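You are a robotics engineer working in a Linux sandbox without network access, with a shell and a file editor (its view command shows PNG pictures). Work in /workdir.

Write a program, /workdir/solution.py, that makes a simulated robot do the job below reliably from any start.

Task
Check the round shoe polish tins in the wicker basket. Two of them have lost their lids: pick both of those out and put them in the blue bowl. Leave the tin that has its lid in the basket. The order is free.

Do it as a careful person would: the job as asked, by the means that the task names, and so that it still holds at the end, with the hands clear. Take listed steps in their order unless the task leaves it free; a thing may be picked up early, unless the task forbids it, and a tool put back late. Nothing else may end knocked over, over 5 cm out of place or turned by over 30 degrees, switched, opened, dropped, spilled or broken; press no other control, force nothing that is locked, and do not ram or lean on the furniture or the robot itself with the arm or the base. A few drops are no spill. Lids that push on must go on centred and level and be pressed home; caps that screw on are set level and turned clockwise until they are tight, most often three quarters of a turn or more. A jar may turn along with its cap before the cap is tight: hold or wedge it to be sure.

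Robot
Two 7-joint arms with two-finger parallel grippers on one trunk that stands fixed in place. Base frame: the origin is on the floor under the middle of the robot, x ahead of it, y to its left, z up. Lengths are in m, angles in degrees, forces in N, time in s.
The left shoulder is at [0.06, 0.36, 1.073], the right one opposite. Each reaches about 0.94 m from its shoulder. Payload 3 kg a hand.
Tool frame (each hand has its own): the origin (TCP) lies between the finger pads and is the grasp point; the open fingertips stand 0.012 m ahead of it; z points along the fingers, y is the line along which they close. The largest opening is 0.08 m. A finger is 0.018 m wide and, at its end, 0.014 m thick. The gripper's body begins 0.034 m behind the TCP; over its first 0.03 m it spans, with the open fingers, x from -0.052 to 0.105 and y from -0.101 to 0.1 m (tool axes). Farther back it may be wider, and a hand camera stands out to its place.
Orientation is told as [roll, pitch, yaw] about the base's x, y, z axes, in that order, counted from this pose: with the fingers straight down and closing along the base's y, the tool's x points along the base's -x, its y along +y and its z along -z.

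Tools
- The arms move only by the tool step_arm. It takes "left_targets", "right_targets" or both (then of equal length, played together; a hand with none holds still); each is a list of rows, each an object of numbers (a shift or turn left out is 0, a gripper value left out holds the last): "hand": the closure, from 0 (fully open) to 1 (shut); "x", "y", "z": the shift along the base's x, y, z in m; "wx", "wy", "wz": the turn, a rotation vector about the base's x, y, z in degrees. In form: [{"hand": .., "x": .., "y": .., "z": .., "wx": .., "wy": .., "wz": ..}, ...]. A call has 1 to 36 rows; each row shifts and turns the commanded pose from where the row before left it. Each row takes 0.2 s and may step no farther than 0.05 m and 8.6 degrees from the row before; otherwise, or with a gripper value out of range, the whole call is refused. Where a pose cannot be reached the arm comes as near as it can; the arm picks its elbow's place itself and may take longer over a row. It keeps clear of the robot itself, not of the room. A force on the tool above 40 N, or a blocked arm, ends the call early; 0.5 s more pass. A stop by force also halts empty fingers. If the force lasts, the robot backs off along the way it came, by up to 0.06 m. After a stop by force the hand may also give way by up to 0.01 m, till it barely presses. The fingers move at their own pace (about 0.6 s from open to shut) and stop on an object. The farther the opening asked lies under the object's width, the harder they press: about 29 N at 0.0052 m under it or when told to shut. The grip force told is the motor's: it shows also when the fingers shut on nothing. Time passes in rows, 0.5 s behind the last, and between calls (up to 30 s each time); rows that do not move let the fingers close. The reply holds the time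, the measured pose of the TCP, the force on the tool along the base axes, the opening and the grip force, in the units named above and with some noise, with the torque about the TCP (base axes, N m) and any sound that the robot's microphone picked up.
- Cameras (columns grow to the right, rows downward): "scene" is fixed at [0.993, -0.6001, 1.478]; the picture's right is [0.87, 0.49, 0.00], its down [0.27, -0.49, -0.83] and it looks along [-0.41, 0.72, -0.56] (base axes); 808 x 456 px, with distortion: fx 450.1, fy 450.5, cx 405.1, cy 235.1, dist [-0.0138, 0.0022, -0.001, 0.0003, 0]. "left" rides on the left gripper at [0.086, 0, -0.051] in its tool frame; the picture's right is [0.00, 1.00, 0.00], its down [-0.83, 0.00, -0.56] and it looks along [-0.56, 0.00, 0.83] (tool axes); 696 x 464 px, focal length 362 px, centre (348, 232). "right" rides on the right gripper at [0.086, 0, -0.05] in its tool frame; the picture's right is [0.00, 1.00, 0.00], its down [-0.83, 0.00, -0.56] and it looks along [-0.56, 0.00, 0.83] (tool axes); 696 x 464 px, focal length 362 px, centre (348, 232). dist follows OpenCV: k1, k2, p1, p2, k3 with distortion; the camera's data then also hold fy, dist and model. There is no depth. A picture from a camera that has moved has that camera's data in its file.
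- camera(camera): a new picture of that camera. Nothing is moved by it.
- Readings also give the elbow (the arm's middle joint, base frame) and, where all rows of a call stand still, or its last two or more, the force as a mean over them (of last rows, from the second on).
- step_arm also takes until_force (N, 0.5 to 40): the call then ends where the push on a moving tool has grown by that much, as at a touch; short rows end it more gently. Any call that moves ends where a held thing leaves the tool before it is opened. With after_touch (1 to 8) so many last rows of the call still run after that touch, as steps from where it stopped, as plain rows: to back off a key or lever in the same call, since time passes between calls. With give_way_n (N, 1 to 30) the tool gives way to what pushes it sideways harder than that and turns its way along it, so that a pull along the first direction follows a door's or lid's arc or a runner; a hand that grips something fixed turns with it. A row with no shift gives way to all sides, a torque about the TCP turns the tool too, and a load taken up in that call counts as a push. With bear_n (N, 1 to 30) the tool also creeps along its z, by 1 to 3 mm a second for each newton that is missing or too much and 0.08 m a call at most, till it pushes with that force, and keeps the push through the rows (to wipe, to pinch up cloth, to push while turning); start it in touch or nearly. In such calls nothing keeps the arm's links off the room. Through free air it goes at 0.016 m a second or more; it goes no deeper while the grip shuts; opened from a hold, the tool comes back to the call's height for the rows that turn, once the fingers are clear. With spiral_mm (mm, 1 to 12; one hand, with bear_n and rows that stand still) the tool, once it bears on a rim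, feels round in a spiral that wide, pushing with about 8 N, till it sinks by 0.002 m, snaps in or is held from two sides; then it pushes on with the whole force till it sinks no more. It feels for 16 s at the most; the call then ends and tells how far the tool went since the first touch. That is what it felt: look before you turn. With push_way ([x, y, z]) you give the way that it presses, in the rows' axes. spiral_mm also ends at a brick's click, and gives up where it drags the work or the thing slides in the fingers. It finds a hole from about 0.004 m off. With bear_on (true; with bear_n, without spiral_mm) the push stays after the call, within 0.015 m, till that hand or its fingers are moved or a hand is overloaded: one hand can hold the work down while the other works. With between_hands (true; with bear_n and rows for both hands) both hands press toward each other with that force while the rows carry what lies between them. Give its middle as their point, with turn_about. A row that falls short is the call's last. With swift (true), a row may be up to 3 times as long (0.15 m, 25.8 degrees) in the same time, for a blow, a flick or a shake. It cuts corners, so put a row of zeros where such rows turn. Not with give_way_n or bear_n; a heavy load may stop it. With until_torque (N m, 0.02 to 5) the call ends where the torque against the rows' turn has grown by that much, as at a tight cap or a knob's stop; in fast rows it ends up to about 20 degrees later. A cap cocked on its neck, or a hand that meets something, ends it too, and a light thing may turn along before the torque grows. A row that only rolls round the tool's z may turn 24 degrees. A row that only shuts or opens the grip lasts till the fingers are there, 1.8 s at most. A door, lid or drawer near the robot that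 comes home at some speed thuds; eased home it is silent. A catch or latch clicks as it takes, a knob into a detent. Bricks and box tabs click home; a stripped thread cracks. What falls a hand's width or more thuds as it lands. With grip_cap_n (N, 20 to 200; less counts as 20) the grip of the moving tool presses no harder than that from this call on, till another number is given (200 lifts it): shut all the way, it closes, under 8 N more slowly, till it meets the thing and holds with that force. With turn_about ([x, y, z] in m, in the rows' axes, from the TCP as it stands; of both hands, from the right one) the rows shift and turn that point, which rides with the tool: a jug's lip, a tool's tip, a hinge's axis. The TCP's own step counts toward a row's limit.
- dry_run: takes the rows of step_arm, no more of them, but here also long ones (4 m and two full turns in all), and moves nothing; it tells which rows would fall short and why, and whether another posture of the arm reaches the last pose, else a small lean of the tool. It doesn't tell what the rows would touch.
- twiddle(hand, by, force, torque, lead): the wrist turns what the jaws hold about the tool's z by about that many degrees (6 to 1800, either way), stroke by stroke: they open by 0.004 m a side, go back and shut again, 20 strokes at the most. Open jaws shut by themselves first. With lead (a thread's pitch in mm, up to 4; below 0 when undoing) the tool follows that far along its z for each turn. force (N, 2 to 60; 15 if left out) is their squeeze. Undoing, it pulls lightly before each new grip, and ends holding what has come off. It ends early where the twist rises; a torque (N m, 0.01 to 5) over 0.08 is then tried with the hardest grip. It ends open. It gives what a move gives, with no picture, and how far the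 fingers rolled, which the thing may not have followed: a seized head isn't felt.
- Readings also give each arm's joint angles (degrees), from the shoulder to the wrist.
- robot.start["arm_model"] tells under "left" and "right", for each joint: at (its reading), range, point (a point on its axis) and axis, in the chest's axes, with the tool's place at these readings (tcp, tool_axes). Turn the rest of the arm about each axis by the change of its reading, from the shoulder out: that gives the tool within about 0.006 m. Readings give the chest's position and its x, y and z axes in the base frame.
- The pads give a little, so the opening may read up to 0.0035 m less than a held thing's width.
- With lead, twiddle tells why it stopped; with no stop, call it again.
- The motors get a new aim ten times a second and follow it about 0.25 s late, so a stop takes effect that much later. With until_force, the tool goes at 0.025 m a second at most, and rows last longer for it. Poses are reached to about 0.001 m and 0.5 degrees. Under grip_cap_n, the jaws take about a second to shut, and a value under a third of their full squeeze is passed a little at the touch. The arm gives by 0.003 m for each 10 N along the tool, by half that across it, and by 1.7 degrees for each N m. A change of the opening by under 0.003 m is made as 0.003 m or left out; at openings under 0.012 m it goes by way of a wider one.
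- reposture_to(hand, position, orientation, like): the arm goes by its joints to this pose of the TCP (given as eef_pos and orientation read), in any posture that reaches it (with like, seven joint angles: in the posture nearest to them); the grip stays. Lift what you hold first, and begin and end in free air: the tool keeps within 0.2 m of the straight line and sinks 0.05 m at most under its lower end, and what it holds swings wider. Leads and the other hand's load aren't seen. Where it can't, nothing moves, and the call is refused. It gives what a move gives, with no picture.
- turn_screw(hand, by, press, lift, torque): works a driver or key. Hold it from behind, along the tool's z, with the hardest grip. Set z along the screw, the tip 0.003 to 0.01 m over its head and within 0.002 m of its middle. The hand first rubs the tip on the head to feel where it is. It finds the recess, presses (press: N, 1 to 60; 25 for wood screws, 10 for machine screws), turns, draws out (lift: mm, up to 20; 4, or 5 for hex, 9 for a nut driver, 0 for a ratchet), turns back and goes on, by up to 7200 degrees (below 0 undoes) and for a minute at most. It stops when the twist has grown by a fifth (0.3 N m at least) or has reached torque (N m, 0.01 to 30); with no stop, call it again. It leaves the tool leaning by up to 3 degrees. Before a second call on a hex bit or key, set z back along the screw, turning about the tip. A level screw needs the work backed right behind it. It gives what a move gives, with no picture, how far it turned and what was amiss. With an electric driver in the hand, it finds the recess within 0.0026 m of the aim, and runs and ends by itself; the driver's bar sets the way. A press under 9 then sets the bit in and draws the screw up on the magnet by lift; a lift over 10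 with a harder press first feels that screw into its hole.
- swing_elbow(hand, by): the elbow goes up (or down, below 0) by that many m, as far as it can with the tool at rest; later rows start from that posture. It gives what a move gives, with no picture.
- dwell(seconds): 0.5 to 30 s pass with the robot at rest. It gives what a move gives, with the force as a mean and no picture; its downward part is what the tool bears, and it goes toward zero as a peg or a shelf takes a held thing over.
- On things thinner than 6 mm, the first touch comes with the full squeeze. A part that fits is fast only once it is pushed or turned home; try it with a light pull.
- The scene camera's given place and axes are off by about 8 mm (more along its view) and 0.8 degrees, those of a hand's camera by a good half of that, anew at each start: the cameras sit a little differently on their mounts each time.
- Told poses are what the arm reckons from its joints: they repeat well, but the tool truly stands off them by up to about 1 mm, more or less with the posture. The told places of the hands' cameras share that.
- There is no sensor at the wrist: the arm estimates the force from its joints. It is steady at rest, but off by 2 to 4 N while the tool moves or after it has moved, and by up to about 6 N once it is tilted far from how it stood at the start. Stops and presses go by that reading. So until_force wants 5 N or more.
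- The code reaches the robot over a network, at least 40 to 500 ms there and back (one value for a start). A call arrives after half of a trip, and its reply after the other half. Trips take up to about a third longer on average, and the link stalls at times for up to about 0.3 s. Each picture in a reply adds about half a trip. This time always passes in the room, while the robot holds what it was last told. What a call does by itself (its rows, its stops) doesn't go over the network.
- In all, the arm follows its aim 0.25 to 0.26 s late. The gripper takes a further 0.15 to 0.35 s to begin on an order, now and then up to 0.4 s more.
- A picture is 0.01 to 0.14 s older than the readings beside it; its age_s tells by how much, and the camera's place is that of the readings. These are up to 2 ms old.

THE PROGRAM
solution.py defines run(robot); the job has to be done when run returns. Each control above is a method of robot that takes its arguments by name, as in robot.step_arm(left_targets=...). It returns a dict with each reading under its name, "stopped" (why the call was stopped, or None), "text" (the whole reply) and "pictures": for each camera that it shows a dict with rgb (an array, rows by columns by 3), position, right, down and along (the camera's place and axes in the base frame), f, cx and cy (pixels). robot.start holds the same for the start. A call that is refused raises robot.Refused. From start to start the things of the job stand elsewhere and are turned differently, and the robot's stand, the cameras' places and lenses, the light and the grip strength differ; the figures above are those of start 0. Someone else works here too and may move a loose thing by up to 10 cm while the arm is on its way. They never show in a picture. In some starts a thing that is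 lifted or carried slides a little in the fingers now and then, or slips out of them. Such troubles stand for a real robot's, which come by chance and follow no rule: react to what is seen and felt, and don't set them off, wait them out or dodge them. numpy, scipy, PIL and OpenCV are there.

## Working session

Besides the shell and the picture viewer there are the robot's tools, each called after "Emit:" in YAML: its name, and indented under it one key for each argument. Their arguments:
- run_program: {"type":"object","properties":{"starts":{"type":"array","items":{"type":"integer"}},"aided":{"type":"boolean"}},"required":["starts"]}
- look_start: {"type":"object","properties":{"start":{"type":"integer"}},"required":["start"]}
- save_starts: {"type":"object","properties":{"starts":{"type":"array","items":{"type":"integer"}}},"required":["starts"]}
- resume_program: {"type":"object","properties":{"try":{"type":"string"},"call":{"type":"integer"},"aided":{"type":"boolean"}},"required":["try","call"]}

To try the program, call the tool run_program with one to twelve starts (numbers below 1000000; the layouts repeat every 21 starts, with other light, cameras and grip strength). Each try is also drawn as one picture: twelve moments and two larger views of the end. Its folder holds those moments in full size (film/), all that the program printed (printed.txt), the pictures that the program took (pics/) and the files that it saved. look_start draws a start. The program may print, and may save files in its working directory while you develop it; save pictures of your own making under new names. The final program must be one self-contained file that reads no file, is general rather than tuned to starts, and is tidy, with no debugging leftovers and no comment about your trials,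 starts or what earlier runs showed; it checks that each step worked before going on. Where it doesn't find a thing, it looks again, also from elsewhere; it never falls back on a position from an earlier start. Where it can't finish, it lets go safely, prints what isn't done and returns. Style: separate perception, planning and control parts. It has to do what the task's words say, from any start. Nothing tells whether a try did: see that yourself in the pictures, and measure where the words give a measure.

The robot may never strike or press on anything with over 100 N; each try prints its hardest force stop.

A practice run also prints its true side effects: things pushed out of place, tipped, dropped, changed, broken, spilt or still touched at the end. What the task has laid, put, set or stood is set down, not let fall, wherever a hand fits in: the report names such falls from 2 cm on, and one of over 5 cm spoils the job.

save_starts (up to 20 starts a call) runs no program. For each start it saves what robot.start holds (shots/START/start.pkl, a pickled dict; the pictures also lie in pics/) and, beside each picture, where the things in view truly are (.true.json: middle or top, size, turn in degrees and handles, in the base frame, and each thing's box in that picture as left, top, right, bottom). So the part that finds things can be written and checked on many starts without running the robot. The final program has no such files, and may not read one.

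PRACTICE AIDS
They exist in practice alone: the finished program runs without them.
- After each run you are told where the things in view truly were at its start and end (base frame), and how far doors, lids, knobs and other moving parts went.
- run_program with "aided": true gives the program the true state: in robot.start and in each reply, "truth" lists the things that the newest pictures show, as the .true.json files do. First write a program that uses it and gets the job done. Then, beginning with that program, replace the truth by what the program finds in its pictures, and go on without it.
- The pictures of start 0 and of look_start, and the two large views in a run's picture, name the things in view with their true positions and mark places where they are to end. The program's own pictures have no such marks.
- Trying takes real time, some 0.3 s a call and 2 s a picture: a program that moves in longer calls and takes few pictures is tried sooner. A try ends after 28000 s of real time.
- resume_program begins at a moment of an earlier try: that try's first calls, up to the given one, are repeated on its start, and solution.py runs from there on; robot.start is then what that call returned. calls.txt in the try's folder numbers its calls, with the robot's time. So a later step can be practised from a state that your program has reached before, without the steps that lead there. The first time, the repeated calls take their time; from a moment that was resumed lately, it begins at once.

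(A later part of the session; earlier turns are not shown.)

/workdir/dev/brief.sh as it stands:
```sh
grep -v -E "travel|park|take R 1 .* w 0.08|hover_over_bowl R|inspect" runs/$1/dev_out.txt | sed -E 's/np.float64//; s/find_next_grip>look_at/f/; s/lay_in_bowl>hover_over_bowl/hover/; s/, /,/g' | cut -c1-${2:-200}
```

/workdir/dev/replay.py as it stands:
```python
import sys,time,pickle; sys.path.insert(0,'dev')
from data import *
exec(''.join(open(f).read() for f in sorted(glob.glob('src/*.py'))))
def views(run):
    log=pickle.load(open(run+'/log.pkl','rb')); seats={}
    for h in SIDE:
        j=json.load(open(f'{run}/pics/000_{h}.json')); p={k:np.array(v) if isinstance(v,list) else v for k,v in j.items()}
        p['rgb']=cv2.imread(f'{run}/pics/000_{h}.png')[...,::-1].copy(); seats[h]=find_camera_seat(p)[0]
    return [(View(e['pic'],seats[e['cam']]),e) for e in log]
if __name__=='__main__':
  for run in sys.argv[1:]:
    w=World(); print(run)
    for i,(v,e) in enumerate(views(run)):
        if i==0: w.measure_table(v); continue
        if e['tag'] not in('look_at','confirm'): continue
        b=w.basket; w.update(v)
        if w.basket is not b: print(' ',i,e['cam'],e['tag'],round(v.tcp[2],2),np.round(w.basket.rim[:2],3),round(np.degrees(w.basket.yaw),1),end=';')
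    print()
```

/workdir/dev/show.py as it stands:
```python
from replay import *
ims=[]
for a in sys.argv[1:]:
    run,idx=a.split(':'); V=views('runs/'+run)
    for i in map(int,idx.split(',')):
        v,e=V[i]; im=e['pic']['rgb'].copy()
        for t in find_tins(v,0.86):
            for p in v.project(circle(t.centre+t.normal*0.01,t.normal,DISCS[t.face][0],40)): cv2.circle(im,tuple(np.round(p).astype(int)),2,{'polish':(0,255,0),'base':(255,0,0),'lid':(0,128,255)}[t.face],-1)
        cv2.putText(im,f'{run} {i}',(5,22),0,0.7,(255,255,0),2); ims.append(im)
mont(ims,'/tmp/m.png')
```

Emit:
run_program:
  starts: [25,27,29,32,34,36,38,40]
  aided: true

```text
start 25: the program ran to its end; ended at 323 s after 174 calls; force stops 0; side effects: none; picture: runs/028_start25/film.png
truly, at the start (base frame, m): brown shoe polish tin middle [0.7, -0.145, 0.875], turned -90.0 degrees; drip bowl middle [0.739, 0.24, 0.915], turned 86.0 degrees; brown shoe polish tin middle [0.733, -0.22, 0.875], turned -90.0 degrees; black shoe polish tin lid middle [0.677, -0.278, 0.883], turned -90.0 degrees; black shoe polish tin middle [0.677, -0.278, 0.875], turned -90.0 degrees; welcome basket middle [0.715, -0.2, 0.882], turned -90.0 degrees
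truly, at the end (base frame, m): brown shoe polish tin middle [0.725, 0.237, 0.874], turned 126.0 degrees; drip bowl middle [0.74, 0.239, 0.915], turned 86.0 degrees; brown shoe polish tin middle [0.732, 0.245, 0.894], turned -39.0 degrees; medicine cabinet middle code dial middle [0.447, -0.791, 1.24], turned to 0.0 degrees (shut 0.0, open 240.0); black shoe polish tin lid middle [0.676, -0.278, 0.883], turned -88.0 degrees; medicine cabinet left code dial middle [0.525, -0.791, 1.24], turned to 0.0 degrees (shut 0.0, open 120.0); black shoe polish tin middle [0.676, -0.278, 0.875], turned -88.0 degrees; medicine cabinet door middle [0.451, -0.803, 1.385], turned to 0.0 degrees (shut 0.0, open 95.0)
truly, parts that move: medicine cabinet right code dial turns from 0 (shut) to 60 (open) degrees: 0 at the start, 0 to 0 on the way, 0 at the end; medicine cabinet door turns from 0 (shut) to 95 (open) degrees: 0 at the start, 0 to 0 on the way, 0 at the end; ultrasonic cleaner start button slides from 0 (shut) to 2 (open) mm: -0 at the start, -0 to -0 on the way, -0 at the end; battery charger switch turns from -7 (shut) to 7 (open) degrees: -7 at the start, -7 to -7 on the way, -7 at the end; UV steriliser start button slides from 0 (shut) to 2 (open) mm: -0 at the start, -0 to -0 on the way, -0 at the end; medicine cabinet middle code dial turns from 0 (shut) to 240 (open) degrees: 0 at the start, 0 to 0 on the way, 0 at the end; medicine cabinet left code dial turns from 0 (shut) to 120 (open) degrees: 0 at the start, 0 to 0 on the way, 0 at the end
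Trying again: the tin slipped out of the right hand.
Trying again: the tin slipped out of the left hand.
Trying again: the tin slipped out of the right hand.
Trying again: the tin slipped out of the left hand.
Trying again: the tin slipped out of the right hand.
Trying again: the tin slipped out of the right hand.
Trying again: the tin slipped out of the right hand.
Done: both lidless tins are in the bowl.

start 27: the program ran to its end; ended at 257 s after 130 calls; force stops 0; side effects: none; picture: runs/028_start27/film.png
truly, at the start (base frame, m): brown shoe polish tin middle [0.696, -0.095, 0.875], turned -90.0 degrees; drip bowl middle [0.726, 0.294, 0.915], turned -108.0 degrees; brown shoe polish tin middle [0.729, -0.17, 0.875], turned -90.0 degrees; black shoe polish tin lid middle [0.673, -0.228, 0.883], turned -90.0 degrees; black shoe polish tin middle [0.673, -0.228, 0.875], turned -90.0 degrees; welcome basket middle [0.711, -0.15, 0.882], turned -90.0 degrees
truly, at the end (base frame, m): brown shoe polish tin middle [0.746, 0.293, 0.894], turned -106.0 degrees; drip bowl middle [0.727, 0.294, 0.915], turned -108.0 degrees; medicine cabinet door middle [0.451, -0.753, 1.385], turned to 0.0 degrees (shut 0.0, open 95.0); black shoe polish tin lid middle [0.673, -0.228, 0.883], turned -90.0 degrees; black shoe polish tin middle [0.673, -0.228, 0.875], turned -90.0 degrees
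truly, parts that move: medicine cabinet door turns from 0 (shut) to 95 (open) degrees: 0 at the start, 0 to 0 on the way, 0 at the end; battery tester spring contact slides from 0 (shut) to 2 (open) mm: -0 at the start, -0 to -0 on the way, -0 at the end; ultrasonic cleaner start button slides from 0 (shut) to 2 (open) mm: -0 at the start, -0 to -0 on the way, -0 at the end; ultrasonic cleaner timer turns from 0 (shut) to 120 (open) degrees: 0 at the start, 0 to 0 on the way, 0 at the end
Trying again: the tin slipped out of the left hand.
Trying again: the tin slipped out of the left hand.
Trying again: the tin is not where it was.
Trying again: the tin is not where it was.
Done: both lidless tins are in the bowl.

start 29: the program ran to its end; ended at 378 s after 196 calls; force stops 0; side effects: none; picture: runs/028_start29/film.png
truly, at the start (base frame, m): brown shoe polish tin middle [0.678, -0.095, 0.875], turned -90.0 degrees; drip bowl middle [0.684, 0.259, 0.915], turned 122.0 degrees; brown shoe polish tin middle [0.711, -0.17, 0.875], turned -90.0 degrees; black shoe polish tin lid middle [0.655, -0.228, 0.883], turned -90.0 degrees; black shoe polish tin middle [0.655, -0.228, 0.875], turned -90.0 degrees; welcome basket middle [0.693, -0.15, 0.882], turned -90.0 degrees
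truly, at the end (base frame, m): brown shoe polish tin middle [0.669, 0.27, 0.894], turned 170.0 degrees; drip bowl middle [0.684, 0.26, 0.915], turned 122.0 degrees; black shoe polish tin lid middle [0.655, -0.227, 0.883], turned -90.0 degrees; black shoe polish tin middle [0.655, -0.227, 0.875], turned -90.0 degrees
truly, parts that move: battery tester spring contact slides from 0 (shut) to 2 (open) mm: -0 at the start, -0 to -0 on the way, -0 at the end; battery charger switch turns from -7 (shut) to 7 (open) degrees: -7 at the start, -7 to -7 on the way, -7 at the end; battery charger spring contact slides from 0 (shut) to 2 (open) mm: -0 at the start, -0 to -0 on the way, -0 at the end; ultrasonic cleaner start button slides from 0 (shut) to 2 (open) mm: -0 at the start, -0 to -0 on the way, -0 at the end; ultrasonic cleaner timer turns from 0 (shut) to 120 (open) degrees: 0 at the start, 0 to 0 on the way, 0 at the end; UV steriliser start button slides from 0 (shut) to 2 (open) mm: -0 at the start, -0 to -0 on the way, -0 at the end
Trying again: the tin is not where it was.
Trying again: the tin slipped out of the left hand.
Trying again: the tin slipped out of the right hand.
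Trying again: the tin slipped out of the right hand.
Trying again: the tin slipped out of the right hand.
Trying again: the tin slipped out of the left hand.
Trying again: the tin slipped out of the right hand.
Done: both lidless tins are in the bowl.

start 32: the program ran to its end; ended at 395 s after 191 calls; force stops 0; side effects: none; picture: runs/028_start32/film.png
truly, at the start (base frame, m): brown shoe polish tin middle [0.77, -0.095, 0.875], turned -90.0 degrees; drip bowl middle [0.774, 0.241, 0.915], turned 103.0 degrees; brown shoe polish tin middle [0.803, -0.17, 0.875], turned -90.0 degrees; black shoe polish tin lid middle [0.747, -0.228, 0.883], turned -90.0 degrees; black shoe polish tin middle [0.747, -0.228, 0.875], turned -90.0 degrees; welcome basket middle [0.785, -0.15, 0.882], turned -90.0 degrees
truly, at the end (base frame, m): brown shoe polish tin middle [0.783, 0.257, 0.874], turned -61.0 degrees; drip bowl middle [0.775, 0.241, 0.915], turned 103.0 degrees; brown shoe polish tin middle [0.784, 0.259, 0.894], turned 170.0 degrees; medicine cabinet middle code dial middle [0.497, -0.741, 1.24], turned to 0.0 degrees (shut 0.0, open 240.0); medicine cabinet left code dial middle [0.575, -0.741, 1.24], turned to 0.0 degrees (shut 0.0, open 120.0); medicine cabinet door middle [0.501, -0.753, 1.385], turned to 0.0 degrees (shut 0.0, open 95.0); black shoe polish tin lid middle [0.747, -0.228, 0.883], turned -90.0 degrees
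truly, parts that move: medicine cabinet middle code dial turns from 0 (shut) to 240 (open) degrees: 0 at the start, 0 to 0 on the way, 0 at the end; medicine cabinet left code dial turns from 0 (shut) to 120 (open) degrees: 0 at the start, 0 to 0 on the way, 0 at the end; medicine cabinet door turns from 0 (shut) to 95 (open) degrees: 0 at the start, 0 to 0 on the way, 0 at the end; battery charger switch turns from -7 (shut) to 7 (open) degrees: -7 at the start, -7 to -7 on the way, -7 at the end; UV steriliser start button slides from 0 (shut) to 2 (open) mm: -0 at the start, -0 to -0 on the way, -0 at the end; ultrasonic cleaner timer turns from 0 (shut) to 120 (open) degrees: 0 at the start, 0 to 0 on the way, 0 at the end; ultrasonic cleaner start button slides from 0 (shut) to 2 (open) mm: -0 at the start, -0 to -0 on the way, -0 at the end
Trying again: the tin is not where it was.
Trying again: the tin slipped out of the left hand.
Trying again: the tin is not where it was.
Trying again: the tin slipped out of the right hand.
Trying again: the tin slipped out of the right hand.
Trying again: the tin slipped out of the right hand.
Done: both lidless tins are in the bowl.

start 34: the program ran to its end; ended at 208 s after 82 calls; force stops 0; side effects: none; picture: runs/028_start34/film.png
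truly, at the start (base frame, m): brown shoe polish tin middle [0.765, -0.039, 0.875], turned -90.0 degrees; drip bowl middle [0.75, 0.218, 0.915], turned -122.0 degrees; brown shoe polish tin middle [0.798, -0.114, 0.875], turned -90.0 degrees; black shoe polish tin lid middle [0.742, -0.172, 0.883], turned -90.0 degrees; black shoe polish tin middle [0.742, -0.172, 0.875], turned -90.0 degrees; welcome basket middle [0.78, -0.094, 0.882], turned -90.0 degrees
truly, at the end (base frame, m): brown shoe polish tin middle [0.763, 0.001, 0.898], turned 11.0 degrees; drip bowl middle [0.75, 0.218, 0.915], turned -122.0 degrees; brown shoe polish tin middle [0.737, 0.21, 0.874], turned 15.0 degrees; medicine cabinet middle code dial middle [0.447, -0.741, 1.24], turned to 0.0 degrees (shut 0.0, open 240.0); medicine cabinet left code dial middle [0.525, -0.741, 1.24], turned to 0.0 degrees (shut 0.0, open 120.0); medicine cabinet door middle [0.451, -0.753, 1.385], turned to 0.0 degrees (shut 0.0, open 95.0)
truly, parts that move: medicine cabinet left code dial turns from 0 (shut) to 120 (open) degrees: 0 at the start, 0 to 0 on the way, 0 at the end; medicine cabinet door turns from 0 (shut) to 95 (open) degrees: 0 at the start, 0 to 0 on the way, 0 at the end; UV steriliser start button slides from 0 (shut) to 2 (open) mm: -0 at the start, -0 to -0 on the way, -0 at the end; battery charger switch turns from -7 (shut) to 7 (open) degrees: -7 at the start, -7 to -7 on the way, -7 at the end; battery charger spring contact slides from 0 (shut) to 2 (open) mm: -0 at the start, -0 to -0 on the way, -0 at the end; ultrasonic cleaner start button slides from 0 (shut) to 2 (open) mm: -0 at the start, -0 to -0 on the way, -0 at the end; medicine cabinet middle code dial turns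 from 0 (shut) to 240 (open) degrees: 0 at the start, 0 to 0 on the way, 0 at the end
Trying again: the tin slipped out of the left hand.
Trying again: the tin is not where it was.
Trying again: there is no free place for the tin.
Trying again: there is no free place for the tin.
Trying again: there is no free place for the tin.
Trying again: there is no free place for the tin.
Trying again: there is no free place for the tin.
Trying again: there is no free place for the tin.
Trying again: there is no free place for the tin.
Trying again: there is no free place for the tin.
Trying again: there is no free place for the tin.
Trying again: there is no free place for the tin.
Trying again: there is no free place for the tin.
Trying again: there is no free place for the tin.
Trying again: there is no free place for the tin.
Trying again: there is no free place for the tin.
Trying again: there is no free place for the tin.
Trying again: there is no free place for the tin.
Trying again: there is no free place for the tin.
Trying again: there is no free place for the tin.
Trying again: there is no free place for the tin.
Trying again: there is no free place for the tin.
Trying again: there is no free place for the tin.
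Trying again: there is no free place for the tin.
Trying again: there is no free place for the tin.
Trying again: there is no free place for the tin.
Trying again: there is no free place for the tin.
Trying again: there is no free place for the tin.
Trying again: there is no free place for the tin.
Trying again: there is no free place for the tin.
Trying again: there is no free place for the tin.
Trying again: there is no free place for the tin.
Trying again: there is no free place for the tin.
Trying again: there is no free place for the tin.
Trying again: there is no free place for the tin.
Trying again: there is no free place for the tin.
Trying again: there is no free place for the tin.
Trying again: there is no free place for the tin.
Not done: 1 lidless tin(s) not in the bowl.

start 36: the program ran to its end; ended at 361 s after 176 calls; force stops 0; side effects: none; picture: runs/028_start36/film.png
truly, at the start (base frame, m): brown shoe polish tin middle [0.715, -0.045, 0.875], turned -90.0 degrees; drip bowl middle [0.723, 0.263, 0.915], turned 70.0 degrees; brown shoe polish tin middle [0.748, -0.12, 0.875], turned -90.0 degrees; black shoe polish tin lid middle [0.692, -0.178, 0.883], turned -90.0 degrees; black shoe polish tin middle [0.692, -0.178, 0.875], turned -90.0 degrees; make-up brush middle [0.897, 0.17, 0.872], turned -2.0 degrees; tap aerator middle [0.905, 0.35, 0.872], turned -90.0 degrees; welcome basket middle [0.73, -0.1, 0.882], turned -90.0 degrees
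truly, at the end (base frame, m): drip bowl middle [0.723, 0.268, 0.915], turned 71.0 degrees; brown shoe polish tin middle [0.713, 0.249, 0.894], turned 80.0 degrees; black shoe polish tin lid middle [0.692, -0.178, 0.883], turned -90.0 degrees; black shoe polish tin middle [0.692, -0.178, 0.875], turned -90.0 degrees
truly, parts that move: battery charger switch turns from -7 (shut) to 7 (open) degrees: -7 at the start, -7 to -7 on the way, -7 at the end; UV steriliser start button slides from 0 (shut) to 2 (open) mm: -0 at the start, -0 to -0 on the way, -0 at the end; ultrasonic cleaner start button slides from 0 (shut) to 2 (open) mm: -0 at the start, -0 to -0 on the way, -0 at the end
Trying again: the tin slipped out of the left hand.
Trying again: the tin is not where it was.
Trying again: the tin slipped out of the left hand.
Done: both lidless tins are in the bowl.

start 38: the program ran to its end; ended at 305 s after 136 calls; force stops 0; side effects: none; picture: runs/028_start38/film.png
truly, at the start (base frame, m): brown shoe polish tin middle [0.675, -0.145, 0.875], turned -90.0 degrees; drip bowl middle [0.689, 0.235, 0.915], turned -31.0 degrees; brown shoe polish tin middle [0.708, -0.22, 0.875], turned -90.0 degrees; black shoe polish tin lid middle [0.652, -0.278, 0.883], turned -90.0 degrees; tap aerator middle [0.865, 0.25, 0.872], turned -90.0 degrees; black shoe polish tin middle [0.652, -0.278, 0.875], turned -90.0 degrees; gold ring middle [0.865, 0.3, 0.868], turned -90.0 degrees
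truly, at the end (base frame, m): brown shoe polish tin middle [0.676, 0.22, 0.894], turned 72.0 degrees; drip bowl middle [0.689, 0.235, 0.915], turned -31.0 degrees; brown shoe polish tin middle [0.682, 0.231, 0.874], turned 11.0 degrees; black shoe polish tin lid middle [0.652, -0.27, 0.883], turned -90.0 degrees; black shoe polish tin middle [0.652, -0.27, 0.875], turned -90.0 degrees; welcome basket middle [0.69, -0.198, 0.882], turned -90.0 degrees
truly, parts that move: battery charger switch turns from -7 (shut) to 7 (open) degrees: -7 at the start, -7 to -7 on the way, -7 at the end; battery charger spring contact slides from 0 (shut) to 2 (open) mm: -0 at the start, -0 to -0 on the way, -0 at the end; ultrasonic cleaner start button slides from 0 (shut) to 2 (open) mm: -0 at the start, -0 to -0 on the way, -0 at the end; ultrasonic cleaner timer turns from 0 (shut) to 120 (open) degrees: 0 at the start, 0 to 0 on the way, 0 at the end; UV steriliser start button slides from 0 (shut) to 2 (open) mm: -0 at the start, -0 to -0 on the way, -0 at the end
Trying again: the tin slipped out of the right hand.
Trying again: the tin slipped out of the right hand.
Trying again: the tin slipped out of the left hand.
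Trying again: the tin slipped out of the right hand.
Trying again: the tin slipped out of the right hand.
Done: both lidless tins are in the bowl.

start 40: the program ran to its end; ended at 394 s after 160 calls; force stops 0; side effects: brown shoe polish tin on the floor; picture: runs/028_start40/film.png
truly, at the start (base frame, m): brown shoe polish tin middle [0.637, -0.045, 0.875], turned -90.0 degrees; drip bowl middle [0.68, 0.152, 0.915], turned 171.0 degrees; brown shoe polish tin middle [0.67, -0.12, 0.875], turned -90.0 degrees; black shoe polish tin lid middle [0.614, -0.178, 0.883], turned -90.0 degrees; black shoe polish tin middle [0.614, -0.178, 0.875], turned -90.0 degrees; welcome basket middle [0.652, -0.1, 0.882], turned -90.0 degrees
truly, at the end (base frame, m): brown shoe polish tin middle [0.7, 0.16, 0.874], turned -60.0 degrees; drip bowl middle [0.685, 0.168, 0.915], turned 171.0 degrees; black shoe polish tin lid middle [0.614, -0.178, 0.883], turned -90.0 degrees; black shoe polish tin middle [0.614, -0.178, 0.875], turned -90.0 degrees
truly, parts that move: battery tester spring contact slides from 0 (shut) to 2 (open) mm: -0 at the start, -0 to -0 on the way, -0 at the end; ultrasonic cleaner start button slides from 0 (shut) to 2 (open) mm: -0 at the start, -0 to -0 on the way, -0 at the end; ultrasonic cleaner timer turns from 0 (shut) to 120 (open) degrees: 0 at the start, 0 to 0 on the way, 0 at the end
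Trying again: the tin is not where it was.
Trying again: the tin slipped out of the right hand.
Not done: 1 lidless tin(s) not in the bowl.
```

```bash
cd /workdir; bash dev/brief.sh 028_start34 210 | tail -45; echo; bash dev/brief.sh 028_start40 210 | grep -v "PLAN \[\]" | sed -n '8,75p'
```

```text
30 f LOOK right #6 [0.759,0.086,0.87]/0 [0.75,0.218,0.915]/0 [0.798,-0.114,0.875]/0
   PLAN [('polish',[0.758,0.086,0.871],0,False),('polish',[0.798,-0.114,0.875],0,False)] bowl [0.7486 0.2176 0.9711] [] -> ('right','offer',15,0,0,(0.0),None)
32 come_above>confirm LOOK right #7 [0.759,0.086,0.87]/0 [0.75,0.218,0.915]/0 [0.798,-0.114,0.875]/0
33 t76 take R 10 [0.7975,-0.1149,0.9084] [0,0,15] w 0.0801 F [-1,1,1] 
34 take>confirm LOOK right #8 [0.759,0.086,0.87]/0 [0.75,0.218,0.915]/0 [0.798,-0.114,0.875]/0
35 t79 take R 7 [0.7979,-0.1139,0.8797] [0,0,15] w 0.0801 F [0,0,-1] 
36 t81 take R 1 [0.798,-0.114,0.8798] [0,0,15] w 0.0702 F [0,0,-1] 
37 t86 offer R 20 [0.7673,-0.0834,1.0294] [0,-45,90] w 0.0699 F [-2,0,1] 
   DROP None
38 t88 hand_over>hand_over L 1 [0.4793,0.3998,1.2037] [0,0,0] w 0.0375 F [1,2,-1] 
39 t91 hand_over>hand_over>come_for_tin L 14 [0.7671,-0.0337,1.073] [-45,0,0] w 0.0375 F [3,4,-2] 
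40 hand_over>hand_over LOOK right #9 [0.759,0.086,0.87]/0 [0.75,0.218,0.915]/0 [0.767,-0.08,1.026]/45
41 t94 hand_over>hand_over>come_for_tin L 8 [0.7678,-0.0621,1.045] [-45,0,0] w 0.0375 F [3,5,-2] 
42 t95 hand_over>hand_over L 1 [0.7678,-0.0619,1.0452] [-44,0,0] w 0.0201 F [4,6,-3] 
43 t96 hand_over>hand_over>release R 1 [0.7674,-0.0835,1.0299] [0,-45,90] w 0.0798 F [-2,0,-1] 
44 t98 hand_over>hand_over R 2 [0.7675,-0.1404,1.0864] [0,-45,90] w 0.0798 F [-2,0,-2] 
45 t102 hover L 17 [0.7477,0.1825,1.0555] [0,0,0] w 0.0201 F [0,2,-1] 
46 hover LOOK left #10 [0.759,0.086,0.87]/0 [0.75,0.218,0.915]/0 [0.747,0.182,1.03]/90
47 t104 lay_in_bowl L 6 [0.7496,0.1852,0.9547] [0,0,0] w 0.0201 F [2,0,-1] 
48 t106 lay_in_bowl L 4 [0.7491,0.1829,0.9393] [0,0,0] w 0.0201 F [2,1,-1] 
49 t108 lay_in_bowl L 6 [0.7486,0.2274,0.9424] [0,0,0] w 0.0309 F [2,2,-1] 
50 t109 lay_in_bowl L 2 [0.7488,0.2273,1.0056] [0,0,0] w 0.0309 F [2,1,-2] 
51 t111 lay_in_bowl L 1 [0.7489,0.2272,1.0061] [0,0,0] w 0.0801 F [2,1,0] 
56 f LOOK right #12 [0.759,0.086,0.87]/0 [0.75,0.218,0.915]/0 [0.737,0.21,0.874]/0
   PLAN [('polish',[0.759,0.087,0.871],0,False)] bowl [0.7481 0.2173 0.9711] [([-0.013,-0.007,-0.099],0)] -> ('right','offer',97,-30,0.006,(4.4),None)
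58 come_above>confirm LOOK right #13 [0.759,0.086,0.87]/0 [0.75,0.218,0.915]/0 [0.737,0.21,0.874]/0
59 t130 take R 10 [0.7583,0.0793,0.9053] [0,-30,97] w 0.0798 F [-3,1,-1] 
60 take>confirm LOOK right #14 [0.759,0.086,0.87]/0 [0.75,0.218,0.915]/0 [0.737,0.21,0.874]/0
62 f LOOK right #15 [0.759,0.086,0.87]/0 [0.75,0.218,0.915]/0 [0.737,0.21,0.874]/0
   PLAN [('polish',[0.759,0.087,0.871],0,False)] bowl [0.7509 0.2165 0.9711] [([-0.013,-0.007,-0.099],0)] -> ('left','slide',67,-5,0.018,(8.7),array([ 2.82842710e-03,-1.97989899e-02,-1.41421356e-11]))
65 come_above>confirm LOOK left #16 [0.759,0.086,0.87]/0 [0.75,0.218,0.915]/0 [0.737,0.21,0.874]/0
66 t146 slide L 1 [0.7467,0.0616,1.0055] [0,-5,67] w 0.0501 F [1,0,0] 
67 t152 slide L 25 [0.7518,0.0719,0.8931] [0,-5,68] w 0.0501 F [1,1,1] stopped in row 25 (left hand): the force on the tool changed by as muc
68 t154 slide L 5 [0.7547,0.0527,0.8926] [0,-5,68] w 0.0498 F [-1,6,9] 
69 t155 slide L 2 [0.7522,0.0475,0.9377] [0,-5,67] w 0.0501 F [0,-1,-1] 
70 t156 slide L 1 [0.7523,0.0474,0.9376] [0,-5,67] w 0.0801 F [0,-1,-1] 
72 f LOOK left #17 [0.762,0.067,0.87]/0 [0.75,0.218,0.915]/0 [0.737,0.21,0.874]/0
   PLAN [('polish',[0.761,0.067,0.87],0,False)] bowl [0.748  0.2161 0.9711] [([-0.013,-0.007,-0.099],0)] -> ('left','relay',83,0,-0.006,(11.9),None)
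74 come_above>confirm LOOK left #18 [0.762,0.067,0.87]/0 [0.75,0.218,0.915]/0 [0.737,0.21,0.874]/0
75 t169 take L 11 [0.7623,0.0729,0.9043] [0,0,83] w 0.0801 F [0,2,1] 
76 take>confirm LOOK left #19 [0.762,0.067,0.87]/0 [0.75,0.218,0.915]/0 [0.737,0.21,0.874]/0
77 t172 take L 7 [0.7627,0.0748,0.875] [0,0,82] w 0.0801 F [0,0,0] 
78 t174 take L 1 [0.7627,0.0747,0.8752] [0,0,82] w 0.0702 F [0,0,0] 
80 t202 finish>put_back L 36 [0.7678,0.0117,0.9215] [0,0,52] w 0.0699 F [1,3,0] stopped in row 23 (left hand): the force on the tool changed by as muc
81 t204 finish>put_back>release L 1 [0.7678,0.0117,0.9215] [0,0,52] w 0.0798 F [1,3,-1] 

14 f LOOK right #5 [0.676,-0.035,0.875]/0 [0.68,0.152,0.915]/0 [0.67,-0.12,0.875]/0
   PLAN [('polish',[0.677,-0.035,0.876],0,False),('polish',[0.671,-0.12,0.877],0,False)] bowl [0.68   0.1509 0.9713] [] -> ('right','offer',38,0,0,(0.1),None)
16 come_above>confirm LOOK right #6 [0.676,-0.035,0.875]/0 [0.68,0.152,0.915]/0 [0.67,-0.12,0.875]/0
17 t40 take R 10 [0.6704,-0.1207,0.9099] [0,0,38] w 0.0799 F [0,0,1] 
18 take>confirm LOOK right #7 [0.676,-0.035,0.875]/0 [0.68,0.152,0.915]/0 [0.67,-0.12,0.875]/0
19 t44 take R 7 [0.6703,-0.1201,0.8804] [0,0,37] w 0.0799 F [0,-1,1] 
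20 t46 take R 1 [0.6704,-0.1202,0.8806] [0,0,37] w 0.0702 F [0,-2,1] 
21 t50 offer R 17 [0.6485,-0.0821,1.0304] [0,-45,90] w 0.0702 F [0,-2,-1] 
   DROP R
22 t52 hand_over R 1 [0.6484,-0.0822,1.0303] [0,-45,90] w 0.0799 F [0,-1,0]  heard: thud
23 t53 hand_over R 1 [0.6484,-0.0822,1.0302] [0,-45,90] w 0.0 F [0,-2,0] 
24 t54 hand_over>check_hold R 1 [0.6484,-0.0822,1.0302] [0,-45,90] w 0.0 F [0,-2,0] 
25 t56 recover>free_hands R 1 [0.6484,-0.0822,1.0302] [0,-45,90] w 0.0799 F [0,-2,0] 
27 f LOOK right #8 
   PLAN [('polish',[0.676,-0.034,0.877],0,False),('base',[0.638,0.075,0.868],0,False)] bowl [0.68   0.1509 0.9713] [] -> ('right','slide',53,0,0,(5.1),array([-2.1000000e-02,-2.8000000e-02, 2.1431319e-27]))
29 come_above>confirm LOOK right #9 
30 t67 slide R 1 [0.6756,-0.0346,1.0053] [0,0,53] w 0.0497 F [0,-1,0] 
31 t73 slide R 24 [0.6756,-0.0351,0.8974] [0,0,53] w 0.0497 F [1,0,2] stopped in row 24 (right hand): the force on the tool changed by as mu
32 t76 slide R 9 [0.6559,-0.0606,0.8972] [0,0,53] w 0.0497 F [2,2,6] 
33 t77 slide R 2 [0.6549,-0.063,0.9424] [0,0,52] w 0.0497 F [0,-1,0] 
34 t79 slide R 1 [0.6548,-0.0629,0.9427] [0,0,52] w 0.0799 F [0,-1,0] 
36 f LOOK right #10 
   PLAN [('polish',[0.656,-0.06,0.877],0,False),('base',[0.638,0.075,0.868],0,False)] bowl [0.68   0.1509 0.9713] [] -> ('right','offer',30,0,0,(0.0),None)
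38 come_above>confirm LOOK right #11 
39 t91 take R 10 [0.6556,-0.0594,0.9089] [0,0,30] w 0.0799 F [0,-1,2] 
40 take>confirm LOOK right #12 
41 t94 take R 7 [0.6555,-0.0602,0.8803] [0,0,30] w 0.0799 F [1,-1,2] 
42 t96 take R 1 [0.6555,-0.0602,0.8804] [0,0,30] w 0.0702 F [1,-1,2] 
43 t101 offer R 18 [0.6483,-0.0844,1.0302] [0,-45,90] w 0.0702 F [1,-3,-1] 
   DROP None
44 t104 hand_over>hand_over L 1 [0.4801,0.3999,1.2024] [0,0,0] w 0.0382 F [0,1,0] 
45 t107 hand_over>hand_over>come_for_tin L 13 [0.6481,-0.0371,1.0736] [-45,0,0] w 0.0382 F [-2,1,0] 
46 hand_over>hand_over LOOK right #13 
47 t110 hand_over>hand_over>come_for_tin L 8 [0.6475,-0.0624,1.046] [-44,0,1] w 0.0382 F [-2,1,-1] 
48 t112 hand_over>hand_over L 1 [0.6475,-0.0622,1.0461] [-44,0,1] w 0.0194 F [-2,1,-1] 
49 t114 hand_over>hand_over>release R 1 [0.6485,-0.0851,1.0303] [0,-45,90] w 0.0799 F [0,-1,0] 
50 t115 hand_over>hand_over R 2 [0.649,-0.1412,1.0864] [0,-45,90] w 0.0799 F [1,-2,0] 
51 t119 hover L 17 [0.6805,0.117,1.0557] [0,0,0] w 0.0194 F [-1,0,-1] 
52 hover LOOK left #14 
53 t121 hover L 1 [0.6841,0.1335,1.0568] [0,0,0] w 0.0194 F [0,0,-1] 
54 hover LOOK left #15 
55 t124 lay_in_bowl L 6 [0.685,0.1339,0.9542] [0,0,0] w 0.0194 F [0,1,0] 
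56 t126 lay_in_bowl L 3 [0.6866,0.133,0.9394] [0,0,0] w 0.0194 F [-1,1,0] 
57 t128 lay_in_bowl L 6 [0.6861,0.1772,0.9425] [0,0,0] w 0.0306 F [0,0,0] 
58 t130 lay_in_bowl L 2 [0.6861,0.1775,1.0067] [0,0,0] w 0.0306 F [0,1,0] 
59 t132 lay_in_bowl L 1 [0.6861,0.1775,1.0065] [0,0,0] w 0.0799 F [0,2,0] 
64 f LOOK right #17 
   PLAN [('base',[0.639,0.075,0.868],0,False)] bowl [0.6852 0.1671 0.9713] [([0.016,-0.008,-0.101],0)] -> ('right','slide',67,-12,0.018,(9.1),array([-3.46482323e-02,-4.94974742e-03, 2.47487373e-11]))
66 come_above>confirm LOOK right #18 
67 t150 slide R 1 [0.6222,0.0372,1.0055] [0,-12,67] w 0.05 F [0,-2,0] 
68 t156 slide R 25 [0.6317,0.0587,0.894] [0,-12,67] w 0.05 F [0,-2,1] stopped in row 25 (right hand): the force on the tool changed by as mu
69 t159 slide R 9 [0.5982,0.0537,0.8938] [0,-12,67] w 0.05 F [3,-1,8] 
70 t160 slide R 2 [0.5932,0.0434,0.939] [0,-12,67] w 0.05 F [0,-2,0] 
71 t162 slide R 1 [0.5933,0.0436,0.939] [0,-12,67] w 0.0799 F [0,-2,0] 
74 f LOOK left #19 [0.7,0.16,0.874]/0 [0.685,0.168,0.915]/0 [0.603,0.069,0.87]/180
   PLAN [('base',[0.604,0.069,0.87],0,False)] bowl [0.6847 0.167  0.9713] [([0.016,-0.008,-0.101],0)] -> ('right','slide',45,-12,0,(6.3),array([-1.97989899e-02,-2.82842710e-03, 1.41421356e-11]))
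77 come_above>confirm LOOK right #20 [0.7,0.16,0.874]/0 [0.685,0.168,0.915]/0 [0.603,0.069,0.87]/180
78 t180 slide R 1 [0.5869,0.0513,1.0062] [0,-12,45] w 0.05 F [-1,-1,0] 
79 t186 slide R 25 [0.6035,0.0701,0.894] [0,-12,45] w 0.05 F [0,-2,1] stopped in row 25 (right hand): the force on the tool changed by as mu
80 t188 slide R 5 [0.5842,0.0679,0.8936] [0,-12,45] w 0.05 F [4,0,7] 
81 t189 slide R 2 [0.5753,0.0599,0.9386] [0,-12,45] w 0.05 F [1,-1,0]  heard: thud
82 t191 slide R 1 [0.5754,0.0601,0.9385] [0,-12,45] w 0.0799 F [1,-1,0] 
85 f LOOK left #21 [0.7,0.16,0.874]/0 [0.685,0.168,0.915]/0 [0.288,0.089,0.01]/0
88 f LOOK right #22 [0.7,0.16,0.874]/0 [0.685,0.168,0.915]/0 [0.288,0.089,0.01]/0
94 f LOOK right #24 [0.7,0.16,0.874]/0 [0.685,0.168,0.915]/0 [0.288,0.089,0.01]/0
96 f LOOK right #25 [0.7,0.16,0.874]/0 [0.685,0.168,0.915]/0 [0.288,0.089,0.01]/0
99 f LOOK left #26 [0.7,0.16,0.874]/0 [0.685,0.168,0.915]/0 [0.288,0.089,0.01]/0
102 f LOOK right #27 [0.7,0.16,0.874]/0 [0.685,0.168,0.915]/0 [0.288,0.089,0.01]/0
```

```bash
cd /workdir; python3 dev/show.py 028_start34:12,13,14 028_start40:17,19,20; for s in 25 27 29 32 36 38; do echo == $s; grep -E "PLAN \[\(|DROP|stopped|thud" runs/028_start$s/dev_out.txt | sed -E 's/np.float64//; s/bowl \[.*->/->/; s/, /,/g' | cut -c1-170; done
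```

```text
== 25
   PLAN [('polish',[0.699,-0.144,0.874],0,False),('polish',[0.733,-0.22,0.875],0,False)] -> ('right','offer',-45,0,0,(0.3),None)
15 t33 offer R 27 [0.7006,-0.146,1.0052] [0,0,-42] w 0.0 F [-1,0,-2] stopped in row 5 (right hand): the held thing left the tool; the comma
   PLAN [('polish',[0.733,-0.221,0.874],0,False),('polish',[0.7,-0.144,0.875],0,False)] -> ('right','offer',-45,0,0,(0.3),None)
   DROP M
35 t72 hand_over L 1 [0.7207,-0.0111,1.0481] [-26,0,0] w 0.0496 F [0,1,1]  heard: thud
   PLAN [('polish',[0.723,0.051,0.87],0,False),('polish',[0.733,-0.223,0.873],0,False)] -> ('right','offer',45,0,0,(0.1),None)
48 t97 offer R 16 [0.7235,0.0454,1.0059] [0,0,46] w 0.0208 F [-1,-1,0] stopped in row 5 (right hand): the held thing left the tool; the comma
   PLAN [('polish',[0.723,0.05,0.87],0,False)] -> ('right','offer',45,0,0,(0.1),None)
   DROP None
   PLAN [('polish',[0.732,-0.22,0.873],0,False)] -> ('right','offer',15,0,0,(0.0),None)
   DROP L
93 t183 hand_over L 1 [0.7073,-0.1588,1.0427] [-45,0,0] w 0.0496 F [1,3,2]  heard: thud
   PLAN [('base',[0.739,-0.264,0.883],23,False)] -> ('right','slide',10,0,0,(5.0),array([-9.89949484e-03, 6.92964646e-02, 4.94974747e-11]))
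107 t210 slide R 21 [0.7387,-0.2634,0.9126] [0,0,10] w 0.0498 F [0,-1,0] stopped in row 21 (right hand): the force on the tool changed by as mu
   PLAN [('base',[0.735,-0.211,0.873],0,False)] -> ('right','offer',15,0,0,(0.0),None)
119 t231 offer R 20 [0.7374,-0.2114,0.9993] [0,0,15] w 0.0 F [-1,0,-2] stopped in row 4 (right hand): the held thing left the tool; the comma
   PLAN [('base',[0.732,-0.203,0.874],0,False)] -> ('right','offer',15,0,0,(0.0),None)
130 t249 offer R 20 [0.7257,-0.196,1.0132] [0,0,40] w 0.0 F [1,-2,-1] stopped in row 8 (right hand): the held thing left the tool; the comma heard: thud
   PLAN [('base',[0.733,-0.175,0.875],0,False)] -> ('right','offer',15,0,0,(0.0),None)
141 t266 offer R 20 [0.7306,-0.1765,1.0099] [0,0,29] w 0.0518 F [-1,-2,-3] stopped in row 6 (right hand): the held thing left the tool; the comma
   PLAN [('base',[0.718,-0.152,0.879],0,False)] -> ('right','offer',45,0,0,(0.1),None)
   DROP None
== 27
   PLAN [('polish',[0.695,-0.094,0.875],0,False),('polish',[0.729,-0.169,0.874],0,False)] -> ('right','offer',-45,0,0,(0.4),None)
   DROP L
23 t45 hand_over L 1 [0.7026,-0.1113,1.0389] [-42,0,0] w 0.05 F [2,1,2]  heard: thud
   PLAN [('polish',[0.732,-0.178,0.874],0,False),('base',[0.672,-0.134,0.891],0,False)] -> ('right','offer',7,0,0,(0.0),None)
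   DROP None
   PLAN [('base',[0.672,-0.131,0.875],0,False)] -> ('right','offer',15,0,0,(0.0),None)
   DROP M
73 t139 hand_over L 1 [0.7291,0.1408,1.0528] [-20,0,0] w 0.0496 F [0,1,3]  heard: thud
   PLAN [('base',[0.734,0.193,0.867],0,False)] -> ('left','slide',-83,30,0,(8.5),array([ 9.89949484e-03,-6.92964646e-02,-4.94974747e-11]))
   PLAN [('base',[0.734,0.194,0.868],0,False)] -> ('left','slide',-120,30,-0.018,(11.9),array([ 9.89949484e-03,-6.92964646e-02,-4.94974747e-11]))
   PLAN [('base',[0.734,0.193,0.868],0,False)] -> ('right','slide',90,-30,0.018,(11.1),array([ 9.89949484e-03,-6.92964646e-02,-4.94974747e-11]))
91 t179 slide R 28 [0.7286,0.1755,0.8951] [0,-30,90] w 0.05 F [1,0,1] stopped in row 28 (right hand): the force on the tool changed by as mu
   PLAN [('base',[0.741,0.126,0.871],0,False)] -> ('right','offer',52,-20,0,(2.2),None)
   DROP None
== 29
   PLAN [('polish',[0.71,-0.172,0.873],0,False),('polish',[0.677,-0.095,0.873],0,False)] -> ('right','offer',-45,0,0,(0.4),None)
   PLAN [('polish',[0.71,-0.171,0.874],0,False),('polish',[0.727,-0.075,0.872],0,False)] -> ('right','offer',15,0,0,(0.0),None)
   DROP M
30 t56 hand_over L 1 [0.6849,0.0526,1.049] [-23,0,0] w 0.0496 F [-2,-1,1]  heard: thud
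   PLAN [('polish',[0.685,0.123,0.868],0,False),('polish',[0.727,-0.078,0.873],0,False)] -> ('right','offer',90,-5,0,(0.8),None)
43 t82 offer R 16 [0.6837,0.0661,1.0119] [0,-5,90] w 0.0 F [0,-1,0] stopped in row 6 (right hand): the held thing left the tool; the comma heard: thud
   PLAN [('polish',[0.685,0.124,0.868],0,False),('polish',[0.727,-0.078,0.873],0,False)] -> ('right','offer',90,0,0,(0.3),None)
   DROP None
   PLAN [('polish',[0.727,-0.075,0.872],0,False)] -> ('right','slide',45,0,0.018,(7.8),array([-3.00000001e-02,-4.00000000e-02, 3.06161700e-27]))
79 t156 slide R 24 [0.7151,-0.0897,0.8979] [0,0,45] w 0.0495 F [-1,0,1] stopped in row 24 (right hand): the force on the tool changed by as mu
   PLAN [('polish',[0.698,-0.114,0.874],0,False)] -> ('right','offer',22,0,0,(0.0),None)
91 t178 offer R 19 [0.6974,-0.1168,1.0081] [0,0,31] w 0.0 F [0,0,0] stopped in row 6 (right hand): the held thing left the tool; the comma heard: thud
   PLAN [('polish',[0.702,-0.121,0.874],0,False)] -> ('right','offer',22,0,0,(0.0),None)
   DROP R
103 t199 hand_over R 1 [0.6869,-0.1367,1.0298] [0,-45,90] w 0.08 F [-1,0,0]  heard: thud
   PLAN [('base',[0.69,-0.06,0.895],45,False)] -> ('left','slide',-88,0,0,(5.3),array([ 7.07106774e-03,-4.94974747e-02,-3.53553391e-11]))
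115 t222 slide L 17 [0.6901,-0.0616,0.9277] [0,0,-88] w 0.0496 F [0,-2,3] stopped in row 17 (left hand): the force on the tool changed by as muc
   PLAN [('base',[0.689,-0.061,0.894],43,False)] -> ('right','slide',91,0,0,(5.3),array([ 7.07106774e-03,-4.94974747e-02,-3.53553391e-11]))
127 t246 slide R 18 [0.6893,-0.0614,0.9278] [0,0,91] w 0.0497 F [0,0,1] stopped in row 18 (right hand): the force on the tool changed by as mu
   PLAN [('base',[0.688,-0.063,0.894],42,False)] -> ('left','relay',-89,0,0,(10.3),None)
142 t277 set_down L 18 [0.6869,-0.0672,1.0053] [2,0,-82] w 0.0207 F [1,1,1] stopped in row 5 (left hand): the held thing left the tool; the comman
   PLAN [('base',[0.677,-0.052,0.897],55,False)] -> ('right','offer',-87,30,-0.006,(5.4),None)
158 t307 offer R 30 [0.6787,-0.0596,1.0077] [4,30,-79] w 0.0224 F [-1,1,1] stopped in row 4 (right hand): the held thing left the tool; the comma
   PLAN [('base',[0.677,-0.053,0.897],53,False)] -> ('right','offer',-88,30,0,(4.5),None)
   DROP None
184 t357 lay_in_bowl L 4 [0.67,0.2791,0.9616] [8,0,0] w 0.0189 F [1,2,0] stopped in row 4 (left hand): the force on the tool changed by as much
== 32
   PLAN [('polish',[0.802,-0.17,0.875],0,False),('polish',[0.769,-0.094,0.875],0,False)] -> ('right','offer',-45,0,0,(0.3),None)
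   PLAN [('polish',[0.802,-0.17,0.876],0,False),('polish',[0.819,-0.078,0.875],0,False)] -> ('right','offer',23,0,0,(0.0),None)
   DROP M
30 t64 hand_over L 1 [0.7713,0.06,1.0507] [-20,-2,5] w 0.0495 F [0,0,2]  heard: thud
   PLAN [('polish',[0.82,-0.083,0.874],0,False),('base',[0.783,0.013,0.87],0,False)] -> ('right','offer',90,-12,-0.006,(2.5),None)
   PLAN [('polish',[0.821,-0.083,0.873],0,False),('base',[0.783,0.013,0.87],0,False)] -> ('left','slide',-60,-5,0,(5.7),array([ 2.1000000e-02, 2.8000000e-02,-6.4293957e-2
47 t101 slide L 25 [0.7845,0.014,0.8928] [0,-5,-60] w 0.0501 F [0,0,1] stopped in row 25 (left hand): the force on the tool changed by as muc
   PLAN [('polish',[0.82,-0.081,0.875],0,False),('base',[0.802,0.04,0.871],0,False)] -> ('right','slide',37,-5,0,(5.6),array([-3.93305366e-02,-3.08724616e-02, 1.29409523e
57 t125 slide R 24 [0.8191,-0.079,0.8983] [0,-5,37] w 0.0501 F [0,-2,2] stopped in row 24 (right hand): the force on the tool changed by as mu
   PLAN [('polish',[0.781,-0.109,0.876],0,False),('base',[0.801,0.041,0.872],0,False)] -> ('right','offer',30,0,0,(0.1),None)
   DROP None
   PLAN [('base',[0.801,0.04,0.871],0,False)] -> ('left','relay',-38,-5,0,(10.6),None)
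   PLAN [('base',[0.777,0.04,0.87],0,False)] -> ('right','offer',-23,-12,0,(1.5),None)
108 t234 offer R 28 [0.7688,-0.0219,1.0196] [-1,-7,18] w 0.0 F [2,0,1] stopped in row 10 (right hand): the held thing left the tool; the comm
   PLAN [('base',[0.78,0.081,0.869],0,False)] -> ('left','slide',75,0,0,(5.7),array([ 2.82842710e-03,-1.97989899e-02,-1.41421356e-11]))
117 t254 slide L 25 [0.781,0.0797,0.8921] [0,0,75] w 0.0501 F [0,-1,1] stopped in row 25 (left hand): the force on the tool changed by as muc
   PLAN [('base',[0.785,0.06,0.869],0,False)] -> ('left','relay',60,0,0,(10.4),None)
   PLAN [('base',[0.771,0.048,0.87],0,False)] -> ('right','offer',-15,-12,0.006,(2.4),None)
141 t303 offer R 27 [0.7647,0.0447,1.0058] [0,-12,-13] w 0.0 F [-1,-1,1] stopped in row 5 (right hand): the held thing left the tool; the comma
   PLAN [('base',[0.774,0.041,0.869],0,False)] -> ('right','offer',-23,-12,0,(1.5),None)
   DROP R
153 t327 hand_over R 1 [0.772,-0.1399,1.0476] [0,-55,100] w 0.08 F [0,-1,-2]  heard: thud
   PLAN [('base',[0.766,-0.108,0.874],0,False)] -> ('right','offer',22,0,0,(0.0),None)
   DROP None
== 36
   PLAN [('polish',[0.716,-0.045,0.873],0,False),('polish',[0.749,-0.122,0.874],0,False)] -> ('right','offer',-8,0,-0.006,(1.0),None)
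   DROP M
24 t47 hand_over L 1 [0.7217,0.1178,1.0507] [-17,0,0] w 0.0496 F [-1,1,1]  heard: thud
   PLAN [('polish',[0.723,0.166,0.867],0,False),('polish',[0.716,-0.047,0.873],0,False)] -> ('right','offer',45,0,0,(0.1),None)
   PLAN [('polish',[0.723,0.166,0.866],0,False),('polish',[0.767,-0.085,0.872],0,False)] -> ('right','offer',15,0,0,(0.0),None)
   DROP None
   PLAN [('polish',[0.723,0.166,0.866],0,False)] -> ('left','slide',-75,30,0,(8.4),array([-8.37306706e-03,-6.94974226e-02,-3.50000000e-11]))
71 t144 slide L 28 [0.7211,0.1647,0.8951] [0,30,-75] w 0.0499 F [1,-1,0] stopped in row 28 (left hand): the force on the tool changed by as muc
   PLAN [('polish',[0.715,0.096,0.869],0,False)] -> ('right','offer',68,0,0,(0.2),None)
   DROP M
93 t191 hand_over L 1 [0.7151,0.0735,1.0503] [-27,0,0] w 0.0499 F [0,1,0]  heard: thud
   PLAN [('base',[0.713,0.041,0.898],35,True)] -> None
   PLAN [('base',[0.714,0.037,0.894],67,False)] -> ('right','relay',87,0,0,(10.3),None)
   PLAN [('base',[0.69,0.086,0.872],0,False)] -> ('right','offer',82,0,0,(0.2),None)
   DROP None
== 38
   PLAN [('polish',[0.675,-0.144,0.874],0,False),('polish',[0.709,-0.22,0.874],0,False)] -> ('right','offer',-45,0,0,(0.3),None)
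15 t32 offer R 27 [0.6748,-0.1461,0.9994] [0,0,-45] w 0.0402 F [2,0,-2] stopped in row 4 (right hand): the held thing left the tool; the comma
   PLAN [('polish',[0.675,-0.146,0.874],0,False),('polish',[0.709,-0.221,0.873],0,False)] -> ('right','offer',-45,0,0,(0.3),None)
26 t55 offer R 27 [0.675,-0.1467,1.0049] [0,0,-42] w 0.0445 F [0,2,-2] stopped in row 5 (right hand): the held thing left the tool; the comma
   PLAN [('polish',[0.675,-0.146,0.874],0,False),('polish',[0.709,-0.222,0.873],0,False)] -> ('right','offer',-45,0,0,(0.3),None)
   DROP L
45 t97 hand_over L 1 [0.6845,-0.1629,1.0442] [-44,0,0] w 0.0496 F [0,-2,2]  heard: thud
   PLAN [('polish',[0.71,-0.224,0.874],0,False),('base',[0.66,-0.153,0.875],0,False)] -> ('right','offer',0,0,0,(0.1),None)
   DROP None
   PLAN [('base',[0.659,-0.153,0.876],0,False)] -> ('right','offer',-30,0,-0.006,(1.2),None)
   DROP R
89 t199 hand_over R 1 [0.6848,-0.1795,1.0292] [0,-45,90] w 0.08 F [1,0,-3]  heard: thud
   PLAN [('polish',[0.684,-0.107,0.895],42,False)] -> ('right','offer',-89,20,0,(3.4),None)
103 t235 offer R 31 [0.6841,-0.1655,1.0351] [16,-14,40] w 0.0567 F [1,-2,-2] stopped in row 20 (right hand): the held thing left the tool; the comm
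   PLAN [('polish',[0.681,-0.141,0.874],0,False)] -> ('right','offer',53,0,0,(0.2),None)
   DROP None
```

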